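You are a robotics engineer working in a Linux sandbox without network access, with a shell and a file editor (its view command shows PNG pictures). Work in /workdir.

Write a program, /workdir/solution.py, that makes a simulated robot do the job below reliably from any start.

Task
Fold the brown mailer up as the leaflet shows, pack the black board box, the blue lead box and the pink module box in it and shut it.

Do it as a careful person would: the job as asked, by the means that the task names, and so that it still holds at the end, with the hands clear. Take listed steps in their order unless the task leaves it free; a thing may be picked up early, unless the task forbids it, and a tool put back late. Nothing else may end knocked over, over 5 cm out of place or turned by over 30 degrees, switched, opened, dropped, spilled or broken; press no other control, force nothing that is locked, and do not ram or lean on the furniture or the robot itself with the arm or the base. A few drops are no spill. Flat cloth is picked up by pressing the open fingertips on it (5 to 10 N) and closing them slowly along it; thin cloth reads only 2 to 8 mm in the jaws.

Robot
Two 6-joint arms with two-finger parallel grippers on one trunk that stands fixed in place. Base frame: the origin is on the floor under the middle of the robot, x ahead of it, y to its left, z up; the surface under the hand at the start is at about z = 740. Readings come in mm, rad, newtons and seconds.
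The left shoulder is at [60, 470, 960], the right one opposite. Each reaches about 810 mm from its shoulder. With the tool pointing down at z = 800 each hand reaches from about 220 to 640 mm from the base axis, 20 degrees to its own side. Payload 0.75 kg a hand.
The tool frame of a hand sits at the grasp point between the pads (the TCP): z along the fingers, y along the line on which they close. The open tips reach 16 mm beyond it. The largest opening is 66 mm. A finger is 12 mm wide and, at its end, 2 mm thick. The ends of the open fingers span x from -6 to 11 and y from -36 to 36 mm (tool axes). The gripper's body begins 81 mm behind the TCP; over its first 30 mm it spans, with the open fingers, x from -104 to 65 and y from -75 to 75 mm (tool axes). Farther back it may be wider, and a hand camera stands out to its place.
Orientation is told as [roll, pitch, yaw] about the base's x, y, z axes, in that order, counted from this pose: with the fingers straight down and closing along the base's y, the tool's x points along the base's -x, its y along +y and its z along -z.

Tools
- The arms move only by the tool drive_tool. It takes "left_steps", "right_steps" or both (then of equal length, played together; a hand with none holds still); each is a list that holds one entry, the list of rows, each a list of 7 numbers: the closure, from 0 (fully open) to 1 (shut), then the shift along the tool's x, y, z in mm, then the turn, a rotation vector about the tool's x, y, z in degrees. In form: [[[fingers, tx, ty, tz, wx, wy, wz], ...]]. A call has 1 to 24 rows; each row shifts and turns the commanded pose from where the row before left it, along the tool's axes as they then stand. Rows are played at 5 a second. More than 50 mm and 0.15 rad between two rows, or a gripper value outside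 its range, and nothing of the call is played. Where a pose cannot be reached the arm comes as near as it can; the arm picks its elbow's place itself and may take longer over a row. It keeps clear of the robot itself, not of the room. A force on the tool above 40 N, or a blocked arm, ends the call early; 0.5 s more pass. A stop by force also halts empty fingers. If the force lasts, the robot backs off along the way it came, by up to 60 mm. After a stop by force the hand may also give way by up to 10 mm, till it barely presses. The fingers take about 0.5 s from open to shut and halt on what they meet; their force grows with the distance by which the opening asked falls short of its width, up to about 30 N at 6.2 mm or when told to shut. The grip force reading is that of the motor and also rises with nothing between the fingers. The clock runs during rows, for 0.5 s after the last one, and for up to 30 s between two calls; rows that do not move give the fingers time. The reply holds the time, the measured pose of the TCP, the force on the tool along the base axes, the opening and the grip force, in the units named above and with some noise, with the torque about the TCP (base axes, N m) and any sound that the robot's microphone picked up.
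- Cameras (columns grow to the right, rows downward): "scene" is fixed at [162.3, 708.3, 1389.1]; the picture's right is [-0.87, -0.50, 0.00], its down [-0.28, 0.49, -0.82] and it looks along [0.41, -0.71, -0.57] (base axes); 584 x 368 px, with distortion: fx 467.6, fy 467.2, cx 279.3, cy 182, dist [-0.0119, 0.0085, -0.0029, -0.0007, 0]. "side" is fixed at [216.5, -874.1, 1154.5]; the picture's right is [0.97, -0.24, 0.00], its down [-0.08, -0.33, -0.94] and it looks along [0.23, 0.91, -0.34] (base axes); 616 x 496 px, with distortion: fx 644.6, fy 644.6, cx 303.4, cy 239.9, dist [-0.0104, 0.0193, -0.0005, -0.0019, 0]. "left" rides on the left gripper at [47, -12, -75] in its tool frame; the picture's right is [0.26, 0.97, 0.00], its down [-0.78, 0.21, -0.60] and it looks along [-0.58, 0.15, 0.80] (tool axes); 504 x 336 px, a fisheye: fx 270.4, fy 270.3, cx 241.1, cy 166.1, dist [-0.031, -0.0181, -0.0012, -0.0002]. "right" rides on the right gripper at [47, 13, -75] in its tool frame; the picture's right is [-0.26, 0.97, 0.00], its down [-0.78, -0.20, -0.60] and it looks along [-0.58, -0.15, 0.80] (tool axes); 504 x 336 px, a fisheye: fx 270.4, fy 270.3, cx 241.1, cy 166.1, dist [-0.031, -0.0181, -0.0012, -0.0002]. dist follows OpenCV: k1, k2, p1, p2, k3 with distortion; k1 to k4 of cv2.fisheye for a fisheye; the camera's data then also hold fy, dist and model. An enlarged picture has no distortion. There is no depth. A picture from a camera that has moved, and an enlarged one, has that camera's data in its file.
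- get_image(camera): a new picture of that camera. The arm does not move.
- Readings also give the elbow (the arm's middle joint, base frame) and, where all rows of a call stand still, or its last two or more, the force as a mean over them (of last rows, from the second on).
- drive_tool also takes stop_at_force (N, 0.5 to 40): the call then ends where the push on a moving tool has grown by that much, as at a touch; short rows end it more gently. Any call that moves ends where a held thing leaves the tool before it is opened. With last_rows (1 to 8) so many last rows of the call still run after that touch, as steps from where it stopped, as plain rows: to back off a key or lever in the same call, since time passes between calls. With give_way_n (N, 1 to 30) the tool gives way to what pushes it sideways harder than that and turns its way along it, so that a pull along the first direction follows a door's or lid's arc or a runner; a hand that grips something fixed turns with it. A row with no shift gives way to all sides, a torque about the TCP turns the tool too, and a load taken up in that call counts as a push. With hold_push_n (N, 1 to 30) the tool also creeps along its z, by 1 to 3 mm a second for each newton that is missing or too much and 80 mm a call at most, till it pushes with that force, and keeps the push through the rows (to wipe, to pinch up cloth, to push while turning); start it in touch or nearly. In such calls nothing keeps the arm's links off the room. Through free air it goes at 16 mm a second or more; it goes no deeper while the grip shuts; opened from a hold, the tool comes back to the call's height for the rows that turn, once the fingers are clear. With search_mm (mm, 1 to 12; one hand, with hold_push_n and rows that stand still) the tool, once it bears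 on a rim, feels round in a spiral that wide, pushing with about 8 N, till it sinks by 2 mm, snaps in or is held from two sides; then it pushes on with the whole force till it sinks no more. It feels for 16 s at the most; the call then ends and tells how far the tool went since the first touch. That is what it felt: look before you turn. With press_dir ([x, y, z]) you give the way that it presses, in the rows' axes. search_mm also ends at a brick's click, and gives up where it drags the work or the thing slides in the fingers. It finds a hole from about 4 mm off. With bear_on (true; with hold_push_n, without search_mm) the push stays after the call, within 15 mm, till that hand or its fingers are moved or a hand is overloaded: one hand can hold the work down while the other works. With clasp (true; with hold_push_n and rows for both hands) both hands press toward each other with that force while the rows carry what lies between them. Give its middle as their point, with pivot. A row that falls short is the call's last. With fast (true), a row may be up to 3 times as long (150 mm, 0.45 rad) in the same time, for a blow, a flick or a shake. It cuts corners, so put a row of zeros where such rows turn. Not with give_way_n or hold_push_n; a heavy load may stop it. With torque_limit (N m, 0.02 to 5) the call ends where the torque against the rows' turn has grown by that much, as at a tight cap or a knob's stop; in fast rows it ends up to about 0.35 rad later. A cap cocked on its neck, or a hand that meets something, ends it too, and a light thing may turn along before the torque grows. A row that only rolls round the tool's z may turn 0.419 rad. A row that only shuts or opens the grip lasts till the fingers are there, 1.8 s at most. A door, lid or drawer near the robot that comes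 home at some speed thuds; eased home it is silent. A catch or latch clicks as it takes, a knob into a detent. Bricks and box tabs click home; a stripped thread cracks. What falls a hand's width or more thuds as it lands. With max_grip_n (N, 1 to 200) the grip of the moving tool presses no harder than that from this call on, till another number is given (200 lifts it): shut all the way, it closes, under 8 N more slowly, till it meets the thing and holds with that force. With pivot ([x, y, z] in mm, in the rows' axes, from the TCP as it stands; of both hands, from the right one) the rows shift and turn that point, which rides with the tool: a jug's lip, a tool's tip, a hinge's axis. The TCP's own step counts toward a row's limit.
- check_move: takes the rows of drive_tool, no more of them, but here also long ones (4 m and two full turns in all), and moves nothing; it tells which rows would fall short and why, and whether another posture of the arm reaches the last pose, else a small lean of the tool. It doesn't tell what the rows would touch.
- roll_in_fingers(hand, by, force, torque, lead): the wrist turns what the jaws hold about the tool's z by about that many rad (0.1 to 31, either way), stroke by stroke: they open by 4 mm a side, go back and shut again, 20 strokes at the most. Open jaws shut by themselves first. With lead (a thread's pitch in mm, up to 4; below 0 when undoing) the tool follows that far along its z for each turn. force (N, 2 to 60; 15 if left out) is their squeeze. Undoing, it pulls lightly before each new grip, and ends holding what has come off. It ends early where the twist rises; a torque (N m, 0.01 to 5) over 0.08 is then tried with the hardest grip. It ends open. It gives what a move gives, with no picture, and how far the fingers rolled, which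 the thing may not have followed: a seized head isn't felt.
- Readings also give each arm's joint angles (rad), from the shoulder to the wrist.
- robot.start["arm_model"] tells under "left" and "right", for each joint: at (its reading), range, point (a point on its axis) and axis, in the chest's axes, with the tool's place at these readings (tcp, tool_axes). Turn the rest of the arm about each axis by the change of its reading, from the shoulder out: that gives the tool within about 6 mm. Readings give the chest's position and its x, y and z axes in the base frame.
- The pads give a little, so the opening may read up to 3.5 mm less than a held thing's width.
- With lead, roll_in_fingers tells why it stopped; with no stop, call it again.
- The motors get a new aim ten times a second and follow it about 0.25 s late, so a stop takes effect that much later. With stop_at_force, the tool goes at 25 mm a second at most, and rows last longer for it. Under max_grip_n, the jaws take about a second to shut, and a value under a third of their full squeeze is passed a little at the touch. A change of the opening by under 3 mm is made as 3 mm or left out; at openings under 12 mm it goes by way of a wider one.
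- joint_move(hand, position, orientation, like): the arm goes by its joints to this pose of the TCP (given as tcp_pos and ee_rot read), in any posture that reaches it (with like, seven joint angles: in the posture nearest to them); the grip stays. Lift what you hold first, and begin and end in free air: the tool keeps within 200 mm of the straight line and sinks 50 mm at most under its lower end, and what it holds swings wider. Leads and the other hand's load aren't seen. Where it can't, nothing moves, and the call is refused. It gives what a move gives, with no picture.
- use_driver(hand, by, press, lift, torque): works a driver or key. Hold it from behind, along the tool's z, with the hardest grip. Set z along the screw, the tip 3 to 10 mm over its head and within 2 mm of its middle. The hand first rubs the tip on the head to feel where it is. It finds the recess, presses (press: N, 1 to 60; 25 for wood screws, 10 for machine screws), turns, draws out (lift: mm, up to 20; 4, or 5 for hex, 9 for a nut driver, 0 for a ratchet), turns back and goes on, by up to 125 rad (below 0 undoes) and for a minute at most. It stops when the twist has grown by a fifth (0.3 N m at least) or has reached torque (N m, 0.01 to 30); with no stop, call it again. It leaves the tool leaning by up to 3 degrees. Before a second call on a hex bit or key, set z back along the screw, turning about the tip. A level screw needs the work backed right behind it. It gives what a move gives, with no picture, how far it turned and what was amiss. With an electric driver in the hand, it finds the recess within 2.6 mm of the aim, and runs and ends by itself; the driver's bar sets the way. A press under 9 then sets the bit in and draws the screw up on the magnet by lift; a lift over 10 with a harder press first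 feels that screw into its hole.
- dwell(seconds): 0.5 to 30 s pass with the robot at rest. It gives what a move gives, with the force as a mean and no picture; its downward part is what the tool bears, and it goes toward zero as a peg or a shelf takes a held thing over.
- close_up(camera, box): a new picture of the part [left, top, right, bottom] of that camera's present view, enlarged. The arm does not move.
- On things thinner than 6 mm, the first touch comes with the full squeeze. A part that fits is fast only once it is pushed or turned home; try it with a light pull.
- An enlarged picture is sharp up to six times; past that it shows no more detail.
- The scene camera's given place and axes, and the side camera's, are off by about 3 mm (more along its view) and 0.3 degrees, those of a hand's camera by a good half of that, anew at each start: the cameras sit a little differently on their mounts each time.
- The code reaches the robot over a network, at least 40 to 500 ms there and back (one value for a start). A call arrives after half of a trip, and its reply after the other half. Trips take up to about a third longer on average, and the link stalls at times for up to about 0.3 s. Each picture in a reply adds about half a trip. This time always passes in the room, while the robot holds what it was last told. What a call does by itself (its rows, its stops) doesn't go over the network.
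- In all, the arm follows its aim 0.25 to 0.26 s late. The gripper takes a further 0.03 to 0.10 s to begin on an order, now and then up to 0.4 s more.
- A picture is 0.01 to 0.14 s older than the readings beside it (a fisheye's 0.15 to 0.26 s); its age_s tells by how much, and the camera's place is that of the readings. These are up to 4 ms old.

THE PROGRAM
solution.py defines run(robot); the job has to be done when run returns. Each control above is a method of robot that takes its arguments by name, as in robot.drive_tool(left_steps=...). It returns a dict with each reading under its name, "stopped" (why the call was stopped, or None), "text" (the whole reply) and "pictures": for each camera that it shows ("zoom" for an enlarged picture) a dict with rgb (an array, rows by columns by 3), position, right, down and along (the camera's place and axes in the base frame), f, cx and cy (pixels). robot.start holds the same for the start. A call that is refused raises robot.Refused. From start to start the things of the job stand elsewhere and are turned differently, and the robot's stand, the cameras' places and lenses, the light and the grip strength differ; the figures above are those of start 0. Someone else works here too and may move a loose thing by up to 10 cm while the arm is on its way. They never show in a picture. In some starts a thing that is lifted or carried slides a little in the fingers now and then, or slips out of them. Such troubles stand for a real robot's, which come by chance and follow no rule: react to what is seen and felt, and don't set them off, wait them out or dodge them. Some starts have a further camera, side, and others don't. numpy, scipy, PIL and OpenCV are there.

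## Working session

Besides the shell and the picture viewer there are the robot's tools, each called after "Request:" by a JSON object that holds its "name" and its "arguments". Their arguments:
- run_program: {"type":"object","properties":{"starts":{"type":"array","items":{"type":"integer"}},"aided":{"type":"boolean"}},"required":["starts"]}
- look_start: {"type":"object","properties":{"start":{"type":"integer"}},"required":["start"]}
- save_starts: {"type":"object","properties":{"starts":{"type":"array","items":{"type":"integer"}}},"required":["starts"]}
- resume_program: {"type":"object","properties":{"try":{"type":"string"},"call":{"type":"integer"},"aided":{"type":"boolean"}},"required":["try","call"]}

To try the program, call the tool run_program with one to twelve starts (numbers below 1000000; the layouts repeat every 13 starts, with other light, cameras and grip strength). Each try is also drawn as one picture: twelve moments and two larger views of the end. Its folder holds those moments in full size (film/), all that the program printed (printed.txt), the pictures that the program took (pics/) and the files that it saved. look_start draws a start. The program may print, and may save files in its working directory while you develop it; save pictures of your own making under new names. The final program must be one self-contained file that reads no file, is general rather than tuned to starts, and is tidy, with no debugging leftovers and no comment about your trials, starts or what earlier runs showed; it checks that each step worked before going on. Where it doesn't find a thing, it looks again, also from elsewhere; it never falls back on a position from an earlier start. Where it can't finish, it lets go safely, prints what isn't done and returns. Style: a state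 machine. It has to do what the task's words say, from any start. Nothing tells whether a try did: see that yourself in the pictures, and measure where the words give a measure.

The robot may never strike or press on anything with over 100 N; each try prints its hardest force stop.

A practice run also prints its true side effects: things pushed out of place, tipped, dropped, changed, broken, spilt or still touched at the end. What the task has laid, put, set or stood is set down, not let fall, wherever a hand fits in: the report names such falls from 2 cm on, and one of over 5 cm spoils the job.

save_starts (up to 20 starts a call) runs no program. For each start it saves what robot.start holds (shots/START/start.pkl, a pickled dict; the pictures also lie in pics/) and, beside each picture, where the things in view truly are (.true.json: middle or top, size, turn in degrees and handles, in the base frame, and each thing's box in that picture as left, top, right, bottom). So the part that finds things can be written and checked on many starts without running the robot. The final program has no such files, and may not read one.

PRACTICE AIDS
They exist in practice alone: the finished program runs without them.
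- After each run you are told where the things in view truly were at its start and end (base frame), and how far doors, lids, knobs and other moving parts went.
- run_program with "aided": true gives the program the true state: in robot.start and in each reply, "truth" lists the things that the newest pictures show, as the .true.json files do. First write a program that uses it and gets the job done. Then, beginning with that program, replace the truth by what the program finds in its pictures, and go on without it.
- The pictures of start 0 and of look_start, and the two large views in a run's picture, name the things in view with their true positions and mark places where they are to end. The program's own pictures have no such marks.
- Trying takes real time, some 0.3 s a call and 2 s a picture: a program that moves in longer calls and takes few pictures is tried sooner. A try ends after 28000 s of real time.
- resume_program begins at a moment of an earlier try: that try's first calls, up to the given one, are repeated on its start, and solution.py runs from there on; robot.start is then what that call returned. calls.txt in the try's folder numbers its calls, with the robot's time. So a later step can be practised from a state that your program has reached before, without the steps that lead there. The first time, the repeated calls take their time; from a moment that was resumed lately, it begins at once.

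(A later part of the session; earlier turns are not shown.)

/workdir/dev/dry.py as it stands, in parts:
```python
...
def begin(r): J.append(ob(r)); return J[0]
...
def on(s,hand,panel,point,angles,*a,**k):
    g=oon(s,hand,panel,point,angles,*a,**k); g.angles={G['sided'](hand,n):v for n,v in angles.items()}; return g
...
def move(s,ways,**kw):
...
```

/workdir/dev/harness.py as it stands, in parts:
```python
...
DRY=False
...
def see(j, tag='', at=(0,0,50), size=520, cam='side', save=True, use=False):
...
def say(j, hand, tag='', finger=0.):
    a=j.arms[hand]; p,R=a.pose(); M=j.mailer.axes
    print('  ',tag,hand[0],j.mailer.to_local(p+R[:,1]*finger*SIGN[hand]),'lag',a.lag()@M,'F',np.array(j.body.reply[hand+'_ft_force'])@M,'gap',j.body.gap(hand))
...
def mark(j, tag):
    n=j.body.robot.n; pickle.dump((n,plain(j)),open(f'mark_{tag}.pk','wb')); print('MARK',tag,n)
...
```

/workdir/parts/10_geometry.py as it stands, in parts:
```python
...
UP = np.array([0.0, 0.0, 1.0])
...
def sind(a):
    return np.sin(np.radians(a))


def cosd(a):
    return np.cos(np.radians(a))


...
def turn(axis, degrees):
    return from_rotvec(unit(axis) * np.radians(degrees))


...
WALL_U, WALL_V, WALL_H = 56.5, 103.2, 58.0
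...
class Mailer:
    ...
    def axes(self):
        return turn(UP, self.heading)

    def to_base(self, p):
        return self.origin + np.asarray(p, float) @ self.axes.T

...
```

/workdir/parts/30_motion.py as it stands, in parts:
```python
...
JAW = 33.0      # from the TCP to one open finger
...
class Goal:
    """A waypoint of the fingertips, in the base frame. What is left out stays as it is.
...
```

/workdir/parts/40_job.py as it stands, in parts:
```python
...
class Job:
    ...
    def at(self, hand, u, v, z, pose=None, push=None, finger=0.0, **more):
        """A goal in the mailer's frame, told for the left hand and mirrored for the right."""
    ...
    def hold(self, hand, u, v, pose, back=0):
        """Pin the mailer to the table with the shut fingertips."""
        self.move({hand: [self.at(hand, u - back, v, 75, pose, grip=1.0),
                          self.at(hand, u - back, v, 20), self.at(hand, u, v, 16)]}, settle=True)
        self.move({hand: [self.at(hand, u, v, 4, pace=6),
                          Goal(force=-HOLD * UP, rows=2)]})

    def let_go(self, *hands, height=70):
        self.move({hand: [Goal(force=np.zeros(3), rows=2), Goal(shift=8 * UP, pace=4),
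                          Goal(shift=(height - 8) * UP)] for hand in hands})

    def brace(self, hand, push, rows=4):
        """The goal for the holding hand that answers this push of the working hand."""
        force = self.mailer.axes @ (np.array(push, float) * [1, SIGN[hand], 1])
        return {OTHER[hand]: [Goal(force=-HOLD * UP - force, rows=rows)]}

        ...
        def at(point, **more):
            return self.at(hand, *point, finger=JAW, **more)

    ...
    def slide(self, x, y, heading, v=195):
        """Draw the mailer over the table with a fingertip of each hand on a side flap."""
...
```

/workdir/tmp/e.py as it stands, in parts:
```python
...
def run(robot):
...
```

```bash
cd /workdir; ls dev; cat dev/harness.py dev/mk.py dev/dry.py dev/clr.py dev/last.sh; cat dev/opt.py | head -80
```

```text
base0.py
blank.py
clr.py
dry.py
harness.py
kin.py
last.sh
lib1.py
matplotlib_free.py
mk.py
mont.py
opt.py


# ======== development harness
import pickle, base64, zlib, copy
DRY=False
np.set_printoptions(precision=1, suppress=True, linewidth=170)
class Tap:
    def __init__(s, robot, n=0): s._r=robot; s.n=n; s.start=robot.start; s.Refused=robot.Refused; s.truth={}; s.film=0
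    def __getattr__(s, k):
        def f(**kw):
            r=getattr(s._r,k)(**kw); s.n+=1
            if r.get('truth'): s.truth={t['name']:t for t in r['truth']}
            if k=='drive_tool':
                extra=[l for l in r['text'].split('\n') if l and not l.startswith(('left_','right_','chest','time','left joints','right joints'))]
                if extra: print('   !',s.n,[e[:150] for e in extra])
            return r
        return f
def short(n): return ''.join(w[0] for w in n.split()).upper()
TN={'brown mailer '+k:v for k,v in {'front wall':'front','back wall':'back','lid':'lid','tuck flap':'tuck'}.items()}
for _s in HANDS:
    for k,v in {'front ear':'front ear','back ear':'back ear','outer wall':'outer','wall top':'rim','inner wall':'inner','lid wing':'wing','wing':'wing'}.items(): TN[f'brown mailer {_s} {k}']=f'{_s} {v}'
CEN={'back':(85.3,0),'lid':(169.5,0),'tuck':(249,0),'front':(-85.3,0)}
for _s,_g in SIGN.items(): CEN.update({f'{_s} {k}':(u,_g*v) for k,(u,v) in {'back ear':(84.5,124.5),'front ear':(-84.5,124.5),'wing':(168,115),'outer':(0,132.3),'rim':(0,164.7),'inner':(0,196.3)}.items()})
def infer(A,T,m):
    C={TN.get(n,n):np.array(t['centre']) for n,t in T.items() if 'now' in t}
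    def chain(n): return [] if n=='floor' else [n]+chain(PANELS[n][0])
    miss=sorted({k for n in C if n in CEN for k in chain(n)}-set(A))
    if not miss: return
    def res(x):
        f=Mailer(*m['centre'][:2],m['yaw']+90,{**dict.fromkeys(CREASES,0),**{k:v for k,v in A.items() if k in CEN},**dict(zip(miss,x))},m['centre'][2]-1.5).frames()
        return np.concatenate([f[n][0]@[*CEN[n],1.5]+f[n][1]-c for n,c in C.items() if n in CEN]+[x*.003])
    A.update(zip(miss,least_squares(res,np.full(len(miss),50.)).x))
def see(j, tag='', at=(0,0,50), size=520, cam='side', save=True, use=False):
    tap=j.body.robot
    if cam in HANDS: p=tap.get_image(camera=cam)['pictures'][cam]
    else:
        c=j.cams[cam]; d=j.mailer.to_base(at)-c['position']; z=d@c['along']
        u=c['cx']+c['f']*(d@c['right'])/z; v=c['cy']+c['f']*(d@c['down'])/z; w=c['f']*size/z/2; H,W=c['shape']; h=w*H/W
        p=tap.close_up(camera=cam,box=[int(b) for b in [max(0,u-w),max(0,v-h),min(W,u+w),min(H,v+h)]])['pictures']['zoom']
    if save: cv2.imwrite(f's{tap.film:02d}.png',p['rgb'][:,:,::-1]); tap.film+=1
    T=tap.truth; m=T.get('brown mailer')
    A={TN.get(n,n):t['now'] for n,t in T.items() if 'now' in t}
    if m: infer(A,T,m)
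    print('T',tap.film-1 if save else '',tag,(*m['centre'],m['yaw']+90,m['tilt']) if m else None,' '.join(f"{n if ' ' not in n else short(n)}={a:.0f}" for n,a in sorted(A.items()) if abs(a)>2.5))
    if use and m:
        j.mailer=Mailer(*m['centre'][:2],m['yaw']+90,j.mailer.angles)
        j.mailer.angles.update({k:v for k,v in A.items() if k in j.mailer.angles})
    return A
def say(j, hand, tag='', finger=0.):
    a=j.arms[hand]; p,R=a.pose(); M=j.mailer.axes
    print('  ',tag,hand[0],j.mailer.to_local(p+R[:,1]*finger*SIGN[hand]),'lag',a.lag()@M,'F',np.array(j.body.reply[hand+'_ft_force'])@M,'gap',j.body.gap(hand))
def plain(o):
    if isinstance(o,(Body,Eyes,Arm,Kinematics,Mailer,Job)): return ('@',type(o).__name__,{k:plain(v) for k,v in vars(o).items() if k not in('robot','move') and not(k=='arms' and not isinstance(o,Body))})
    if isinstance(o,dict): return {k:plain(v) for k,v in o.items() if k not in('pictures','rgb','colours','truth')}
    return o
def revive(o):
    if isinstance(o,tuple) and len(o)==3 and isinstance(o[0],str) and o[0]=='@':
        c=globals()[o[1]]; x=c.__new__(c); vars(x).update(revive(o[2])); return x
    if isinstance(o,dict): return {k:revive(v) for k,v in o.items()}
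    return o
def mark(j, tag):
    n=j.body.robot.n; pickle.dump((n,plain(j)),open(f'mark_{tag}.pk','wb')); print('MARK',tag,n)
def begin(robot):
    if RESUME:
        n,st=pickle.loads(zlib.decompress(base64.b64decode(RESUME))); old=revive(st); tap=Tap(robot,n)
        j=Job.__new__(Job); vars(j).update(vars(old))
        j.body.robot=j.eyes.robot=tap; j.arms=j.eyes.arms=j.body.arms; j.move=j.body.move
        return j
    j=Job(Tap(robot)); j.cams={k:dict({a:b for a,b in v.items() if a!='rgb'},shape=v['rgb'].shape[:2]) for k,v in robot.start['pictures'].items()}
    return j
def truth(j,cam):
    tap=j.body.robot
    if DRY: return dict(j.mailer.angles),j.mailer
    tap.get_image(camera=cam); T=tap.truth; m=T.get('brown mailer')
    A={TN.get(n,n):t['now'] for n,t in T.items() if 'now' in t}
    return A,(Mailer(*m['centre'][:2],m['yaw']+90,{**j.mailer.angles,**{k:v for k,v in A.items() if k in PANELS}}) if m else j.mailer)
#!/usr/bin/env python3
# mk.py [run mark] < experiment
import sys,glob,base64,zlib,pickle
src=''.join(open(f).read() for f in sorted(glob.glob('/workdir/parts/*.py')))+open('/workdir/dev/harness.py').read()
res=''
if len(sys.argv)>2:
    f=glob.glob(f'/workdir/runs/{sys.argv[1]}*/mark_{sys.argv[2]}.pk')[0]; raw=open(f,'rb').read()
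    res=base64.b64encode(zlib.compress(raw)).decode(); print(f.split('/')[-2],'call',pickle.loads(raw)[0])
exp=sys.stdin.read(); open('/workdir/tmp/exp.py','w').write(exp)
out=src+f'RESUME={res!r}\n'+exp; compile(out,'s','exec'); open('/workdir/solution.py','w').write(out)
# dry run of solution.py (a resume experiment): reach and clearance
import sys,numpy as np,pickle,traceback
sys.path.insert(0,'/workdir/dev'); import clr
G={'__name__':'sol'}; exec(open('/workdir/solution.py').read(),G)
class Fake:
    Refused=KeyError; start=pickle.load(open('/workdir/shots/5/start.pkl','rb'))
    def drive_tool(s,**kw):
        r={'stopped':None,'text':''}
        for h,a in J[0].arms.items():
            q=np.zeros(7); q[[0,1,3,4,5,6]]=a.aim; r[h+'_joint angles']=q; r[h+'_finger_gap']=max(2.5,66*(1-a.grip)); r[h+'_ft_force']=np.zeros(3)
        return r
J=[]; ob=G['begin']
def begin(r): J.append(ob(r)); return J[0]
G['begin']=begin; G['see']=lambda j,*a,**k:dict(j.mailer.angles,fake=1); G['say']=lambda *a,**k:None; G['mark']=lambda *a:None; G['DRY']=True
oon=G['Job'].on
def on(s,hand,panel,point,angles,*a,**k):
    g=oon(s,hand,panel,point,angles,*a,**k); g.angles={G['sided'](hand,n):v for n,v in angles.items()}; return g
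G['Job'].on=on
om=G['Body'].move; sh=G['short']
def move(s,ways,**kw):
    plans={}; states={}
    for h,goals in ways.items():
        a=s.arms[h]; keep=(a.aim,a.grip,a.force); plans[h]=[]; states[h]=[]
        try:
            for g in goals:
                p=a.plan([g]); plans[h]+=p; states[h]+=[getattr(g,'angles',None)]*len(p); a.aim,a.grip,a.force=p[-1]
        finally: a.aim,a.grip,a.force=keep
    n=max(map(len,plans.values())); low=gap=q5=plate=lim=1e9; jump=0; hit={}; ang={}
    for i in range(n):
        C={}
        for h in ways:
            st=states[h][min(i,len(states[h])-1)]; ang={**ang,**st} if st else {k:v for k,v in ang.items() if len(ways)>1}
        m=J[0].mailer.supposing(ang)
        for h,a in s.arms.items():
            q,g=(plans[h][min(i,len(plans[h])-1)][:2] if h in plans else (a.aim,a.grip)); p,R=a.pose(q)
            B=p+clr.BODY@R.T; F=clr.fingers(g); Fw=p+F@R.T; C[h]=np.vstack([B[::7],Fw[::5]])
            if h in plans or ang:
                for k,(d,_,near) in clr.panel_dist(G,m,B).items():
                    if d<6: hit.setdefault(h[0]+'BODY-'+(sh(k) if ' ' in k else k),[]).append((i,d))
                for k,(d,_,near) in clr.panel_dist(G,m,Fw).items():
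                    if len(near) and (h in plans or -F[near,2].min()>8): hit.setdefault(h[0]+'-'+(sh(k) if ' ' in k else k),[]).append((i,-F[near,2].min()))
            if h in plans:
                low=min(low,B[:,2].min()-740); q5=min(q5,abs(np.degrees(q[4]))); pr=plans[h][min(i,len(plans[h]))-1][0] if i else a.aim; jump=max(jump,np.degrees(np.abs(q-pr).max()))
                plate=min(plate,np.maximum(B[:,0]-180,B[:,2]-833).min()); lim=min(lim,np.degrees(np.minimum(q-a.kin.limits[:,0],a.kin.limits[:,1]-q).min()))
        gap=min(gap,np.linalg.norm(C['left'][:,None]-C['right'],axis=2).min())
    msg=[f'{k} {v:.0f}' for k,v,t in(('low',low,low<15),('hands',gap,gap<35),('q5',q5,q5<15),('jump',jump,jump>14),('plate',plate,plate<15),('lim',lim,lim<8)) if t]
    msg+=[f"{k}[{v[0][0]}-{v[-1][0]}/{n} {(min if 'BODY' in k else max)(x[1] for x in v):.0f}]" for k,v in hit.items() if 'BODY' in k or max(x[1] for x in v)>(5 if '-a' not in sys.argv else -1)]
    if msg or '-v' in sys.argv:
        fr=[f for f in traceback.extract_stack() if f.filename=='<string>' and f.name not in('move','play')]
        print('>'.join(f'{f.name}:{f.lineno-L0 if f.lineno>L0 else f.lineno}' for f in fr[-2:]),*msg,*([{h[0]:np.degrees(p[-1][0]).round() for h,p in plans.items()}] if '-v' in sys.argv else []))
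    om(s,ways,**kw)
L0=open('/workdir/solution.py').read().split('\nRESUME=')[0].count('\n')+2
G['Body'].move=move
try: G['run'](Fake()); print('dry ok')
except Exception as e:
    print('DRY FAIL',repr(e),[(f.name,f.lineno-L0 if f.lineno>L0 else f.lineno) for f in traceback.extract_tb(e.__traceback__) if f.filename=='<string>'])
# gripper model and clearances (tool frame: origin at the fingertips, body at z<0)
import numpy as np,glob,pickle
def _box(xs,ys,ds,st=9):
    g=[np.linspace(a,b,max(2,int(abs(b-a)/st)+1)) for a,b in(xs,ys,ds)]
    P=np.stack(np.meshgrid(*g),-1).reshape(-1,3); on=sum((P[:,i]==g[i][0])|(P[:,i]==g[i][-1]) for i in range(3))>0
    return P[on]*[1,1,-1]
BODY=np.vstack([_box((-30,30),(-75,75),(97,125)),_box((-104,-30),(-22,22),(97,150)),_box((30,65),(-25,25),(85,108)),_box((-30,30),(-28,28),(125,250),14)])
_F=[]
for d in [0,2,4,7,10,13,16,20,24,28,32,36,40,45,50,55,60,66,72,80,88]:
    t=min(d,70)/70; x0,x1=-5.5-24.5*t,5.5+17.5*t; y0,y1=.087*min(d,60),2+.466*min(d,60)
    _F+=[(x,y,-d) for x in np.linspace(x0,x1,3+int(d/8)) for y in(y0,y1)]+[(x,(y0+y1)/2,-d) for x in(x0,x1)]
FING=np.array(_F)
def fingers(grip): 
    F=FING+[0,33*(1-grip),0]; return np.vstack([F,F*[1,-1,1]])
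def panel_dist(G,m,P):
    out={}
    for n,(rot,sh) in m.frames().items():
        L=(P-sh)@rot; poly=np.array(G['PANELS'][n][3],float); a=poly; b=np.roll(poly,-1,0)
        lo,hi=poly.min(0)-30,poly.max(0)+30; k=np.where((abs(L[:,2])<32)&(L[:,:2]>lo).all(1)&(L[:,:2]<hi).all(1))[0]
        if not len(k): continue
        q=L[k,None,:2]; e=b-a; t=np.clip(((q-a)*e).sum(-1)/((e*e).sum(-1)+1e-9),0,1); dd=np.linalg.norm(q-a-t[...,None]*e,axis=-1).min(1)
        cr=((a[:,1]>q[...,1])!=(b[:,1]>q[...,1]))&(q[...,0]<a[:,0]+(q[...,1]-a[:,1])*e[:,0]/(e[:,1]+1e-9)); dd[cr.sum(1)%2==1]=0
        D=np.hypot(dd,np.maximum(abs(L[k,2]-1.5)-1.5,0)); near=k[D<1.5]
        out[n]=(D.min(),k[D.argmin()],near)
    return out
def load():
    G={'__name__':'s'}; exec(''.join(open(f).read() for f in sorted(glob.glob('/workdir/parts/*.py'))),G); G['START']=pickle.load(open('/workdir/shots/5/start.pkl','rb')); return G
#!/bin/bash
R=$(ls -d /workdir/runs/* | tail -1); echo $R
python3 /workdir/dev/mont.py ${1:-4} ${2:-420} "$R/${3:-s??}.png"
# max-min-margin path over a grid of tool attitudes (left hand)
import sys; sys.path.insert(0,'/workdir/dev'); from clr import *
from multiprocessing import Pool
G=load(); globals().update({k:v for k,v in G.items() if k[:2]!='__'})
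from matplotlib_free import inside
ARM=Arm(START,'left'); BS=BODY[::3]
def ik(p,R):
    best=None
    for r in(-2.2,0,2.2):
        s=ARM.kin.home.copy(); s[5]=r; q,ms=ARM.solve(p,R,s)
        if ms<1 and q[4]>0: return q
def margins(m,p,R,grip,touch,other=None):
    B=p+BS@R.T; mg={'table':B[:,2].min()-743,'plate':np.maximum(B[:,0]-180,B[:,2]-833).min()}
    if min(mg.values())<0: return mg
    for k,(d,_,_) in panel_dist(G,m,B).items(): mg['B'+k]=d
    for k,(d,_,_) in panel_dist(G,m,p+fingers(grip)@R.T).items():
        if k not in touch: mg['F'+k]=2*d
    if other is not None: mg['other']=np.linalg.norm(B[::3,None]-other,axis=2).min()*.6
    return mg
def node(a):
    i,pose=a; r=STEP(i,pose)
    if r is None: return None
    m,p,R,grip,touch,extra=r; mg=margins(m,p,R,grip,touch,OTHERPTS); mg.update(extra)
    if min(mg.values())<2: return None
    q=ik(p,R)
    if q is None: return None
    mg['q5']=np.degrees(q[4])*.7; mg['lim']=np.degrees(np.minimum(q-ARM.kin.limits[:,0],ARM.kin.limits[:,1]-q).min())
    k=min(mg,key=mg.get); return (mg[k],k,pose,np.degrees(q),m.to_local(p))
def search(step,n,poses,other=None,dq=32,cap=22):
    global STEP,OTHERPTS; STEP,OTHERPTS=step,other
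    with Pool() as P: layers=[[r for r in P.map(node,[(i,p) for p in poses],50) if r] for i in range(n)]
    print('feasible',[len(l) for l in layers])
    if not all(layers): return
    best=[(min(r[0],cap),0,[r]) for r in layers[0]]
    for l in layers[1:]:
        Q=np.array([b[2][-1][3] for b in best]); M=np.array([b[0] for b in best]); C=np.array([b[1] for b in best]); new=[]
        for r in l:
            D=np.abs(Q-r[3]); ok=D.max(1)<=dq
            if ok.any():
                mm=np.minimum(M,r[0]); cc=C+(D**2).sum(1)/4000+max(0,cap-r[0])/10; k=np.argmax(np.where(ok,mm-cc*.5,-1e9)); new.append((mm[k],cc[k],best[k][2]+[r]))
        best=new
        if not best: print('no path'); return
    for i,r in enumerate(max(best,key=lambda b:b[0]-.5*b[1])[2]): print(i,f'{r[0]:.0f}',r[1],r[2],r[3][3:].round(),r[4].round())
def stand_off(m,panel,p,R,grip,side=-1):
    """shift along the panel's normal till the fingers just touch that face"""
    rot,sh=m.frames()[panel]; L=(p+fingers(grip)@R.T-sh)@rot; k=inside(np.array(PANELS[panel][3],float),L[:,:2])
    if not k.any(): return p,0
    d=L[k,2].max() if side<0 else 3-L[k,2].min()
    return p+side*d*rot[:,2],d
```

View /workdir/tmp/leaf.png

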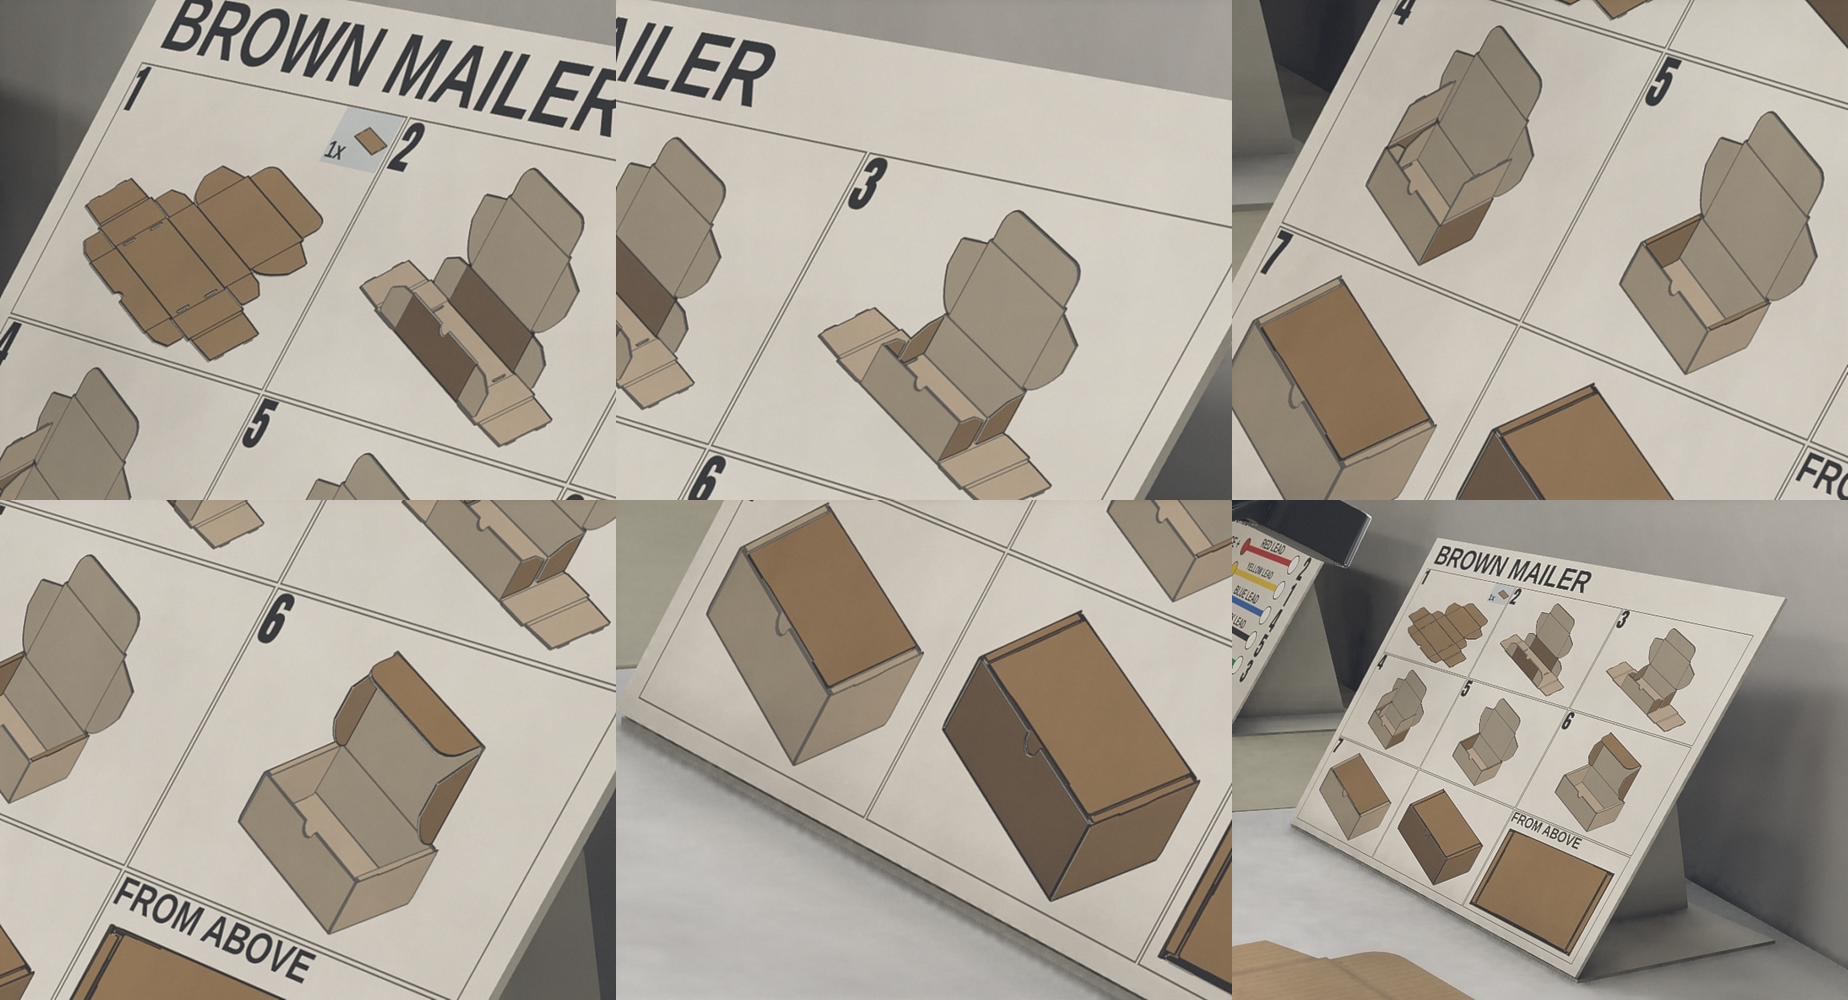

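```bash
cd /workdir; sed -n '/^RESUME=/,$p' runs/025_start5/solution.py | tail -n +2; cat runs/025_start5/printed.txt | cut -c1-170 | tail -30; cat parts/20_vision.py
```

```text
def run(robot):
    j=begin(robot); L,R='left','right'; A=lambda:j.mailer.angles
    see(j,use=True,save=False); j.slide(340,-20,0); see(j,'slid',use=True,save=False)
    j.hold(L,172,35,(0,35,6))
    lv=j.meet_edge(R,'wing',178,141,0,20)
    j.move({R:[j.on(R,'wing',(178,141,lv*cosd(a)),{'wing':a},(0,20-.2*a),(0,-4,0),finger=JAW) for a in LIFT_STEPS+list(range(40,81,4))]})
    A()['right wing']=37
    j.move({R:[j.on(R,'wing',(178,141,0),{'wing':a},push=(0,0,0),finger=JAW) for a in range(72,30,-8)]+[j.at(R,170,175,70,(0,20))]})
    j.let_go(L); j.hold(L,0,185,(0,28,0)); T=see(j,'wing',use=True,save=False)
    if T.get('right wing',0)<25: return
    def g(b,w,p=(182,116,1.5),**k): return j.on(R,'wing',p,{'back':b,'lid':0,'wing':w},(0,90,0,180),ride=True,**k)
    j.move({R:[j.at(R,150,180,110,(0,35,0,90),grip=.68),g(0,40,(182,152,1.5))]},settle=True); mark(j,'f')
    j.move({R:[g(0,40,pace=8),Goal(grip=1.,rows=4)]})
    W=lambda b:np.interp(b,[0,100,160],[40,0,-35])
    for a0,a1 in((5,90),(95,135),(140,170)):
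        j.move({R:[g(b,W(b)) for b in range(a0,a1+1,5)]}); say(j,R,a1); see(j,at=(0,0,70),cam='scene'); see(j,save=False)
    j.move({R:[g(b,np.interp(b,[85,170],[-5,-35])) for b in range(165,84,-5)]+[Goal(grip=.3,rows=3),g(85,-5,(182,180,1.5))]})
    A().update({'back':87,'right wing':-8})
    see(j,'rel',at=(0,0,70),use=True); see(j,save=False,cam='scene')
    j.move({R:[j.at(R,60,240,170,(0,50,0,90)),j.at(R,-40,220,150,(0,10,0,0))]}); j.let_go(L); mark(j,'g')
    j.slide(378,-20,12); see(j,use=True,save=False)
    j.move({L:[j.at(L,-50,170,130,(0,20,5,180))]}); j.hold(L,24,45,(0,26,5,180),back=34)
    lv=j.meet_edge(R,'front',-114.5,50,90,12)
    def f(a,**k): return j.on(R,'front',(-56.5-np.interp(a,[50,90],[58,46]),50,np.interp(a,[0,50,70],[lv,lv*.6,-1])),{'front':a},(np.interp(a,[50,160],[90,76]),np.interp(a,[0,40,90],[12,4,14])),(np.interp(a,[40,70],[4,0]),0,np.interp(a,[40,160],[0,4])),finger=JAW*(1-np.interp(a,[110,150],[0,.4])),grip=np.interp(a,[110,150],[0,.4]),**k)
    j.move({R:[f(a) for a in LIFT_STEPS]}); say(j,R,36,JAW); see(j,at=(-40,0,40),size=400)
    for a0,a1 in((40,90),(95,175)):
        j.move({R:[f(a) for a in range(a0,a1+1,5)]}); say(j,R,a1,JAW); see(j,at=(-40,0,40),size=400)
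    A()['front']=88; j.move({R:[f(a) for a in range(165,74,-10)]+[j.at(R,-85,60,85,(75,10),push=(0,0,0),finger=JAW)],**j.brace(R,(0,0,0))})
    see(j,'rel',at=(-40,0,40),size=400,use=True); mark(j,'h')
T   (326.0, -17.0, 742.0, 1.0, 0) 
T  slid (338.0, -20.0, 742.0, 0.0, 0) 
T  wing (339.0, -20.0, 742.0, 0.0, 0) RW=30
MARK f 65
   90 r [  58.9 -116.1  128. ] lag [ 4.1 -0.1  1. ] F [ 2.2  1.8 -0.1] gap 1.9
T 0  (332.0, -20.0, 746.0, -2.0, 1) LI=2 LO=-2 LR=1 lid=9 RW=3
T   (332.0, -20.0, 746.0, -2.0, 1) LI=2 LO=-2 LR=1 lid=9 RW=3
   135 r [ -23.4 -114.7   99. ] lag [ 2.8 -0.2  2.7] F [ 3.   0.1 -1.7] gap 1.9
T 1  (332.0, -20.0, 742.0, -2.0, 0) LFE=1 LI=1 LR=-1 RW=-21
T   (332.0, -20.0, 742.0, -2.0, 0) LFE=1 LI=1 LR=-1 RW=-21
   170 r [ -59.6 -111.    43.1] lag [5.  0.6 5.9] F [ 0.5 -5.4  8.4] gap 4.3
T 2  (332.0, -20.0, 741.0, -2.0, 0) LBE=-10 LI=1 LR=-1 RBE=-10 RW=-32
T   (332.0, -20.0, 741.0, -2.0, 0) LBE=-11 LI=1 LR=-1 RBE=-11 RW=-32
T 3 rel (332.0, -20.0, 742.0, -2.0, 0) LBE=-1 LFE=1 LI=1 LR=-1 RBE=-1 RW=-5
T   (332.0, -20.0, 742.0, -2.0, 0) LBE=-1 LFE=1 LI=1 LR=-1 RBE=-1 RW=-5
MARK g 80
T   (372.0, -18.0, 741.0, 11.0, 0) LBE=-1 LFE=1 RBE=-1 RW=-4
   36 r [-87.5 -60.5  34.3] lag [ 16.2 -10.6   0.2] F [-2.7 -3.   1.6] gap 65.5
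T 4  (375.0, -15.0, 741.0, 12.0, 0) back=69 LBE=-1 LFE=1 LO=1 lid=15
   90 r [-48.4 -53.4  50.4] lag [10.4 -3.3  3.7] F [-1.5 -0.   1.7] gap 65.5
T 5  (374.0, -15.0, 741.0, 12.0, 0) back=69 LBE=-1 LFE=1 LO=1 lid=15 RBE=-1
   175 r [-23.7 -57.6   1.5] lag [-0.2 -4.6 -3.6] F [-3.4 -2.8  3.2] gap 39.6
T 6  (374.0, -15.0, 741.0, 12.0, 0) back=69 LBE=-1 LO=1 lid=15 RBE=-1
T 7 rel (374.0, -15.0, 741.0, 12.0, 0) back=68 LBE=-1 LFE=1 LO=1 lid=15
MARK h 103

# ---------------------------------------------------------------- pictures

def project(cam, points):
    """Pixels of base-frame points; points that the lens cannot see land far outside."""
    d = np.asarray(points, float) - cam["position"]
    x, y, z = d @ cam["right"], d @ cam["down"], d @ cam["along"]
    k = cam.get("dist")
    if cam.get("model") == "fisheye":
        r = np.hypot(x, y) + 1e-9
        t = np.minimum(np.arctan2(r, z), 1.5)
        scale = t * (1 + k[0] * t**2 + k[1] * t**4 + k[2] * t**6 + k[3] * t**8) / r
        scale = np.where(t > 1.2, scale * (1 + 10 * (t - 1.2)), scale)
        a, b = x * scale, y * scale
    else:
        z = np.maximum(z, 1.0)
        a, b = np.clip(x / z, -3, 3), np.clip(y / z, -3, 3)
        if k is not None:
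            r2 = np.minimum(a * a + b * b, 1.5)
            radial = 1 + k[0] * r2 + k[1] * r2**2 + k[4] * r2**3
            a, b = (a * radial + 2 * k[2] * a * b + k[3] * (r2 + 2 * a * a),
                    b * radial + k[2] * (r2 + 2 * b * b) + 2 * k[3] * a * b)
    return np.stack([cam["cx"] + cam["f"] * a, cam["cy"] + cam.get("fy", cam["f"]) * b], -1)


def moved_camera(cam, rot, shift):
    """The camera after the rigid motion p -> rot p + shift."""
    moved = {key: rot @ cam[key] for key in ("right", "down", "along")}
    return dict(cam, position=rot @ cam["position"] + shift, **moved)


def nudged_camera(cam, nudge):
    """The camera shifted (mm) and turned (degrees) in its own axes."""
    axes = np.column_stack([cam["right"], cam["down"], cam["along"]])
    rot = from_rotvec(axes @ np.radians(nudge[3:]))
    return moved_camera(cam, rot, cam["position"] + axes @ nudge[:3] - rot @ cam["position"])


def sample(image, pixels):
    pixels = pixels.astype(np.float32)
    return cv2.remap(image, pixels[..., 0], pixels[..., 1], cv2.INTER_LINEAR,
                     borderValue=(np.nan,) * 4)


def table_grid(step, xs=(150, 780), ys=(-600, 460), z=TABLE):
    x, y = np.meshgrid(np.arange(*xs, step), np.arange(*ys, step), indexing="ij")
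    return np.stack([x, y, np.full(x.shape, z)], -1).astype(float)


def table_colour(cam):
    """The colour that the bare table top has in a picture, or None if it shows too little."""
    seen = sample(cam["rgb"].astype(np.float32),
                  project(cam, table_grid(10, (250, 620), (-480, 380)))).reshape(-1, 3)
    seen = seen[np.isfinite(seen).all(1)]
    if len(seen) < 60:
        return None
    return np.median(seen[seen[:, 2] >= np.percentile(seen[:, 2], 80)], 0) + 1


def balanced(cam, white):
    return cv2.GaussianBlur(cam["rgb"].astype(np.float32), (0, 0), 0.6) / np.float32(white)


def brownness(colours):
    return (colours[..., 0] - colours[..., 2]) / (colours.sum(-1) + 0.06)


def is_card(colours):
    total = colours.sum(-1) + 0.06
    green = (2 * colours[..., 1] - colours[..., 0] - colours[..., 2]) / total
    return (brownness(colours) > 0.075) & (np.abs(green) < 0.075) & (total > 0.35)


def is_table(colours):
    return (np.abs(brownness(colours)) < 0.04) & (colours.mean(-1) > 0.55)


def find_blank(views):
    """Match the flat blank's shape with a top view of the table; gives it and a score to 1."""
    step, half = 5.0, 62
    grid = table_grid(step)
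    votes, count = np.zeros(grid.shape[:2]), np.zeros(grid.shape[:2])
    for cam in views:
        colours = sample(cam["colours"], project(cam, grid))
        card, table = is_card(colours), is_table(colours)
        votes += card * 1.0 - table
        count += card | table
    votes = cv2.copyMakeBorder((votes / np.maximum(count, 1)).astype(np.float32),
                               half, half, half, half, cv2.BORDER_CONSTANT, value=0)
    best = (-1.0, None)
    for heading in range(-180, 180, 3):
        shape = np.zeros((2 * half + 1,) * 2, np.uint8)
        for outline in OUTLINES.values():
            cells = (outline @ turn(UP, heading).T)[:, 1::-1] / step + half
            cv2.fillPoly(shape, [np.round(cells * 8).astype(np.int32)], 1, shift=3)
        pattern = 2.0 * shape - cv2.dilate(shape, np.ones((11, 11), np.uint8))
        match = cv2.matchTemplate(votes, pattern.astype(np.float32), cv2.TM_CCORR)
        match /= np.abs(pattern).sum()
        i, j = np.unravel_index(match.argmax(), match.shape)
        if match[i, j] > best[0]:
            best = (float(match[i, j]), Mailer(grid[i, j, 0], grid[i, j, 1], float(heading)))
    return best[1], best[0]


def silhouette(cam, mailer, names=PANELS):
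    mask = np.zeros(cam["rgb"].shape[:2], np.uint8)
    frames = mailer.frames()
    for name in names:
        rot, shift = frames[name]
        for face in (-CARD / 2, 0, CARD / 2):
            pixels = project(cam, (OUTLINES[name] + face * UP) @ rot.T + shift)
            cv2.fillPoly(mask, [np.round(pixels * 8).astype(np.int32)], 1, shift=3)
    return mask


class Contour:
    """Points of the mailer's outline in one picture, with the pixels where they are found."""

    def __init__(self, cam, mailer, reach_mm):
        frames, mask = mailer.frames(), silhouette(cam, mailer).astype(np.float32)
        names, points, pixels, normals = [], [], [], []
        for name, (rot, shift) in frames.items():
            flat, outward = BORDERS[name]
            place = flat @ rot.T + shift
            here = project(cam, place)
            along = unit(project(cam, place + np.cross(UP, outward) @ rot.T) - here)
            normal = along[:, ::-1] * [1, -1]
            normal *= np.sign(((project(cam, place + outward @ rot.T) - here) * normal)
                              .sum(1))[:, None]
            face = np.sign(((project(cam, place + rot[:, 2]) - here) * normal).sum(1))
            flat = flat + CARD / 2 * face[:, None] * UP
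            here = project(cam, flat @ rot.T + shift)
            beyond = here[:, None] + normal[:, None] * np.array([2.5, 5.0])[:, None]
            keep = sample(mask, beyond).sum(1) < 0.2
            names += [name] * int(keep.sum())
            points.append(flat[keep])
            pixels.append(here[keep])
            normals.append(normal[keep])
        self.names, self.points = np.array(names, str), np.vstack(points)
        self.found, self.normals = np.vstack(pixels), np.vstack(normals)
        self.scale = np.ones(len(names))
        if names:
            self.search(cam, mailer, reach_mm)

    def search(self, cam, mailer, reach_mm):
        """Look along each normal for the step from card to something light and not brown."""
        self.scale = np.linalg.norm(self.places(mailer.frames()) - cam["position"], axis=1) / cam["f"]
        reach = np.clip(reach_mm / self.scale, 2.5, 45)
        gap = int(np.clip(2 * CARD / np.median(self.scale), 5, 16))
        offsets = np.arange(-np.ceil(reach.max()) - gap, np.ceil(reach.max()) + gap + 0.1, 0.5)
        colours = sample(cam["colours"],
                         self.found[:, None] + self.normals[:, None] * offsets[:, None])
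        brown, light = brownness(colours), colours[..., 2]
        mid = np.arange(2 * gap, len(offsets) - 2 * gap)
        inside = np.minimum(brown[:, mid - 2 * gap], brown[:, mid - gap - 2])
        outside = np.maximum(brown[:, mid + 4], brown[:, mid + gap + 2])
        valid = ((inside - outside > 0.05) & (outside < 0.06) & (outside > -0.06)
                 & (np.minimum(light[:, mid + 4], light[:, mid + gap + 2]) > 0.4)
                 & (np.abs(offsets[mid]) <= reach[:, None]))
        rise = np.nan_to_num(light[:, mid + 1] - light[:, mid - 1])
        score = np.where(valid, rise * (1 - 0.3 * np.abs(offsets[mid]) / reach[:, None]), 0)
        best = np.clip(score.argmax(1), 1, len(mid) - 2)
        rows = np.arange(len(best))
        a, b, c = (rise[rows, best + k] for k in (-1, 0, 1))
        fine = np.clip((c - a) / (2 * np.maximum(2 * b - a - c, 1e-6)), -1, 1)
        self.found = self.found + self.normals * (offsets[mid][best] + fine / 2)[:, None]
        keep = score[rows, best] > 0.03
        for field in ("names", "points", "found", "normals", "scale"):
            setattr(self, field, getattr(self, field)[keep])

    def places(self, frames):
        places = np.empty_like(self.points)
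        for name in set(self.names):
            rot, shift = frames[name]
            chosen = self.names == name
            places[chosen] = self.points[chosen] @ rot.T + shift
        return places

    def misses(self, cam, frames):
        """How far the model's points lie from the found edges, in mm."""
        off = project(cam, self.places(frames)) - self.found
        return (off * self.normals).sum(1) * self.scale


def fit_contours(model, spreads, reaches, start=None):
    """Fit parameters x, of known spreads about zero, where model(x) gives (cameras, mailer).

    Gives x, its standard errors and the number of outline points that agree with it."""
    spreads = np.asarray(spreads, float)
    x = np.zeros(len(spreads)) if start is None else np.array(start, float)
    prior = np.diag(spreads**-2)
    for reach in reaches:
        cams, mailer = model(x)
        contours = [Contour(cam, mailer, reach) for cam in cams]

        def misses(y):
            cams, mailer = model(y)
            frames = mailer.frames()
            return np.concatenate([c.misses(cam, frames) for c, cam in zip(contours, cams)])

        miss = misses(x)
        jac = np.stack([(misses(x + 0.05 * e) - miss) / 0.05 for e in np.eye(len(x))], 1)
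        soft = max(0.7, reach / 4)
        move = np.zeros(len(x))
        for _ in range(8):
            weight = 0.25 / (soft**2 + (miss + jac @ move)**2)
            normal = jac.T @ (jac * weight[:, None]) + prior
            move = -np.linalg.solve(normal, jac.T @ (weight * miss) + prior @ x)
        x = x + move
    agree = int((np.abs(miss + jac @ move) < 1.5).sum())
    return x, np.sqrt(np.diag(np.linalg.inv(normal))), agree
```

```bash
cd /workdir; python3 - <<'E'
s=open('tmp/e.py').read()
head=s[:s.index('def run(robot):')]
open('tmp/ears.py','w').write(head)
open('tmp/e.py','w').write(head+'''def run(robot):
    j=begin(robot); L,R='left','right'; A=lambda:j.mailer.angles
    def g(b,w,p=(182,116,1.5),t=0,**k):
        G=j.on(R,'wing',p,{'back':b,'lid':0,'wing':w},(0,90,0,180),ride=True,**k)
        rot=turn(j.mailer.axes[:,1],-t); o=j.mailer.to_base([-WALL_U,0,1.5]); G.point=o+rot@(G.point-o); G.axes=rot@G.axes; return G
    j.let_go(L); j.hold(L,-76,70,(0,25,6))
    j.move({R:[g(0,40,pace=8),Goal(grip=1.,rows=4)]})
    j.move({R:[g(0,40-.4*t,t=t) for t in range(4,53,4)]}); say(j,R,52); see(j,'tip',at=(0,0,70))
    j.move({R:[g(0,40-.4*t,t=t) for t in range(48,19,-4)]}); see(j,'back',save=False)
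    j.let_go(L); j.move({R:[g(0,40-.4*t,t=t) for t in range(16,-1,-4)]}); see(j,'down',at=(0,0,70))
    j.hold(L,0,185,(0,28,0)); A()['front']=20
    W=lambda b:np.interp(b,[0,100,160],[40,0,-35])
    j.move({R:[g(b,W(b)) for b in range(5,166,5)]}); say(j,R,165); see(j,at=(0,0,70))
    j.move({R:[g(b,np.interp(b,[85,170],[-5,-35])) for b in range(160,84,-5)]+[Goal(grip=.3,rows=3),g(85,-5,(182,180,1.5))]})
    A().update({'back':80,'lid':10,'right wing':-5})
    j.move({R:[j.at(R,60,240,170,(0,50,0,90)),j.at(R,-40,220,150,(0,10,0,0))]}); j.let_go(L); see(j,'rel',at=(0,0,70),use=True); see(j,save=False,cam='scene')
    j.slide(392,-20,0); see(j,use=True,save=False); mark(j,'g')
    j.move({L:[j.at(L,-60,210,130,(0,15,5,188))]}); j.hold(L,12,22,(0,25,0,188),back=25)
    V=62; a0=A()['front']
    def f(a,on=1,off=0,**k):
        g=np.interp(a,[100,150],[0,.35]); d=max(0,68-a)
        return j.on(R,'front',(-114.5+11*cosd(d)-off,V,-11*sind(d)),{'front':a},(np.interp(a,[50,160],[70,66]),np.interp(a,[60,100],[20,14]),np.interp(a,[20,100],[-10,-14])),on*np.array([np.interp(a,[20,60,100,150],[3.5,3.2,3,1.5]),0,np.interp(a,[20,60,160],[2,2.5,4])]),finger=JAW*(1-g),grip=g,**k)
    G=f(a0,0,14); G.shift=60*UP
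    j.move({R:[G,f(a0,0,14)]},settle=True); see(j,'pre',at=(-40,0,40),size=400)
    j.move({R:[f(a0,1,rows=6)],**j.brace(R,(3,0,0),rows=6)}); say(j,R,a0,JAW)
    for a1,a2,br in((a0+3,60,3.5),(64,110,3.5),(115,171,1)):
        j.move({R:[f(a) for a in np.arange(a1,a2,4)],**j.brace(R,(br,0,0),rows=8)}); say(j,R,a2,JAW*(1-j.arms[R].grip)); T=see(j,at=(-40,0,40),size=400)
        if T.get('front',0)<35 and not DRY: return
    A()['front']=88; j.move({R:[f(a,0) for a in range(160,74,-10)]+[j.at(R,-85,65,85,(66,10),finger=JAW)],**j.brace(R,(0,0,0))})
    j.move({L:[Goal(force=np.zeros(3),rows=2),Goal(shift=10*UP,pace=5),j.at(L,-5,20,30)]})
    see(j,'rel',at=(-40,0,40),size=400,use=True); mark(j,'h')
''')
E
python3 dev/mk.py 025 f < tmp/e.py; python3 dev/dry.py
```

```text
025_start5 call 65
run:19>hold:700 q5 14 plate 7
run:19>hold:702 q5 12 plate 7
run:20 r-RW[5-8/9 24]
run:23>let_go:706 q5 12 plate 7
run:23 r-RW[4-4/5 24]
run:26 r-RW[0-32/33 24]
run:27 r-RW[0-16/23 28]
run:31>hold:700 lBODY-lid[9-9/10 0] lBODY-LW[9-9/10 4]
run:31>hold:702 lBODY-lid[0-4/5 0] lBODY-LW[0-4/5 4]
run:37 lBODY-lid[0-14/15 0] lBODY-LW[0-14/15 4]
run:38 lBODY-lid[0-5/6 0] lBODY-LW[0-5/6 4] r-front[3-5/6 16]
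run:40 lBODY-lid[0-9/10 0] lBODY-LW[0-9/10 4] r-front[0-9/10 16]
run:40 hands 31 lBODY-lid[0-11/12 0] lBODY-LW[0-11/12 4] r-front[0-11/12 16]
run:40 hands 21 lBODY-lid[0-13/14 0] lBODY-LW[0-13/14 4] r-front[0-13/14 10] rBODY-lid[2-13/14 0] rBODY-tuck[3-8/14 1] l-front[4-13/14 55] rBODY-RW[5-13/14 0]
run:42 hands 23 lBODY-lid[0-11/12 0] lBODY-LW[0-11/12 4] l-front[0-2/12 50] rBODY-lid[0-4/12 0] rBODY-RW[0-2/12 1] r-front[0-8/12 16] rBODY-tuck[2-3/12 2]
run:43 hands 17 lBODY-lid[0-4/5 0] lBODY-LW[0-3/5 4]
dry ok
```

```bash
cd /workdir; for p in "(0,12,4)" "(-20,15,0)" "(20,15,0)" "(0,15,-3,188)"; do sed -i "s/j.hold(L,-7[46],[67]0,([-0-9,]*))/j.hold(L,-74,60,$p)/; s/j.hold(L,12,22,(0,25,0,188),back=25)/j.hold(L,20,30,(0,25,0,188),back=33)/" tmp/e.py; python3 dev/mk.py 025 f < tmp/e.py >/dev/null; echo $p; python3 dev/dry.py -v | grep -E "run:19>hold|FAIL"; done
```

```text
(0,12,4)
run:19>hold:700 jump 15 plate 13 {'l': array([ 65.,  34., 100.,   1.,  34.,  55.])}
run:19>hold:702 plate 13 {'l': array([ 65.,  36., 100.,   1.,  32.,  55.])}
(-20,15,0)
run:19>hold:700 {'l': array([60., 36., 98., 17., 39., 19.])}
run:19>hold:702 {'l': array([60., 37., 98., 17., 38., 18.])}
(20,15,0)
run:19>hold:700 jump 18 plate 8 {'l': array([ 65.,  33., 103.,   1.,  30.,  74.])}
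run:19>hold:702 plate 7 {'l': array([ 65.,  35., 103.,   1.,  28.,  74.])}
(0,15,-3,188)
run:19>hold:700 {'l': array([  61.,   35.,  100.,   15.,   36., -133.])}
run:19>hold:702 plate 6 {'l': array([  61.,   36.,  100.,   16.,   35., -133.])}
```

```bash
cd /workdir; sed -i "s/j.hold(L,-74,60,([-0-9,]*))/j.hold(L,-74,60,(-20,15,2))/" tmp/e.py; python3 dev/mk.py 025 f < tmp/e.py; python3 dev/dry.py | grep -E "run:19|run:4|FAIL|ok"
```

```text
025_start5 call 65
run:40 lBODY-lid[0-9/10 0] lBODY-LW[0-9/10 1] r-front[0-9/10 16]
run:40 lBODY-lid[0-11/12 0] lBODY-LW[0-11/12 1] r-front[0-11/12 16]
run:40 hands 30 lBODY-lid[0-13/14 0] lBODY-LW[0-13/14 1] r-front[0-13/14 10] rBODY-lid[2-13/14 0] rBODY-tuck[3-8/14 1] rBODY-RW[5-13/14 0]
run:42 hands 33 lBODY-lid[0-11/12 0] lBODY-LW[0-11/12 1] rBODY-lid[0-4/12 0] rBODY-RW[0-2/12 1] r-front[0-8/12 16] rBODY-tuck[2-3/12 2]
run:43 hands 17 lBODY-lid[0-5/6 0] lBODY-LW[0-4/6 0]
dry ok
```

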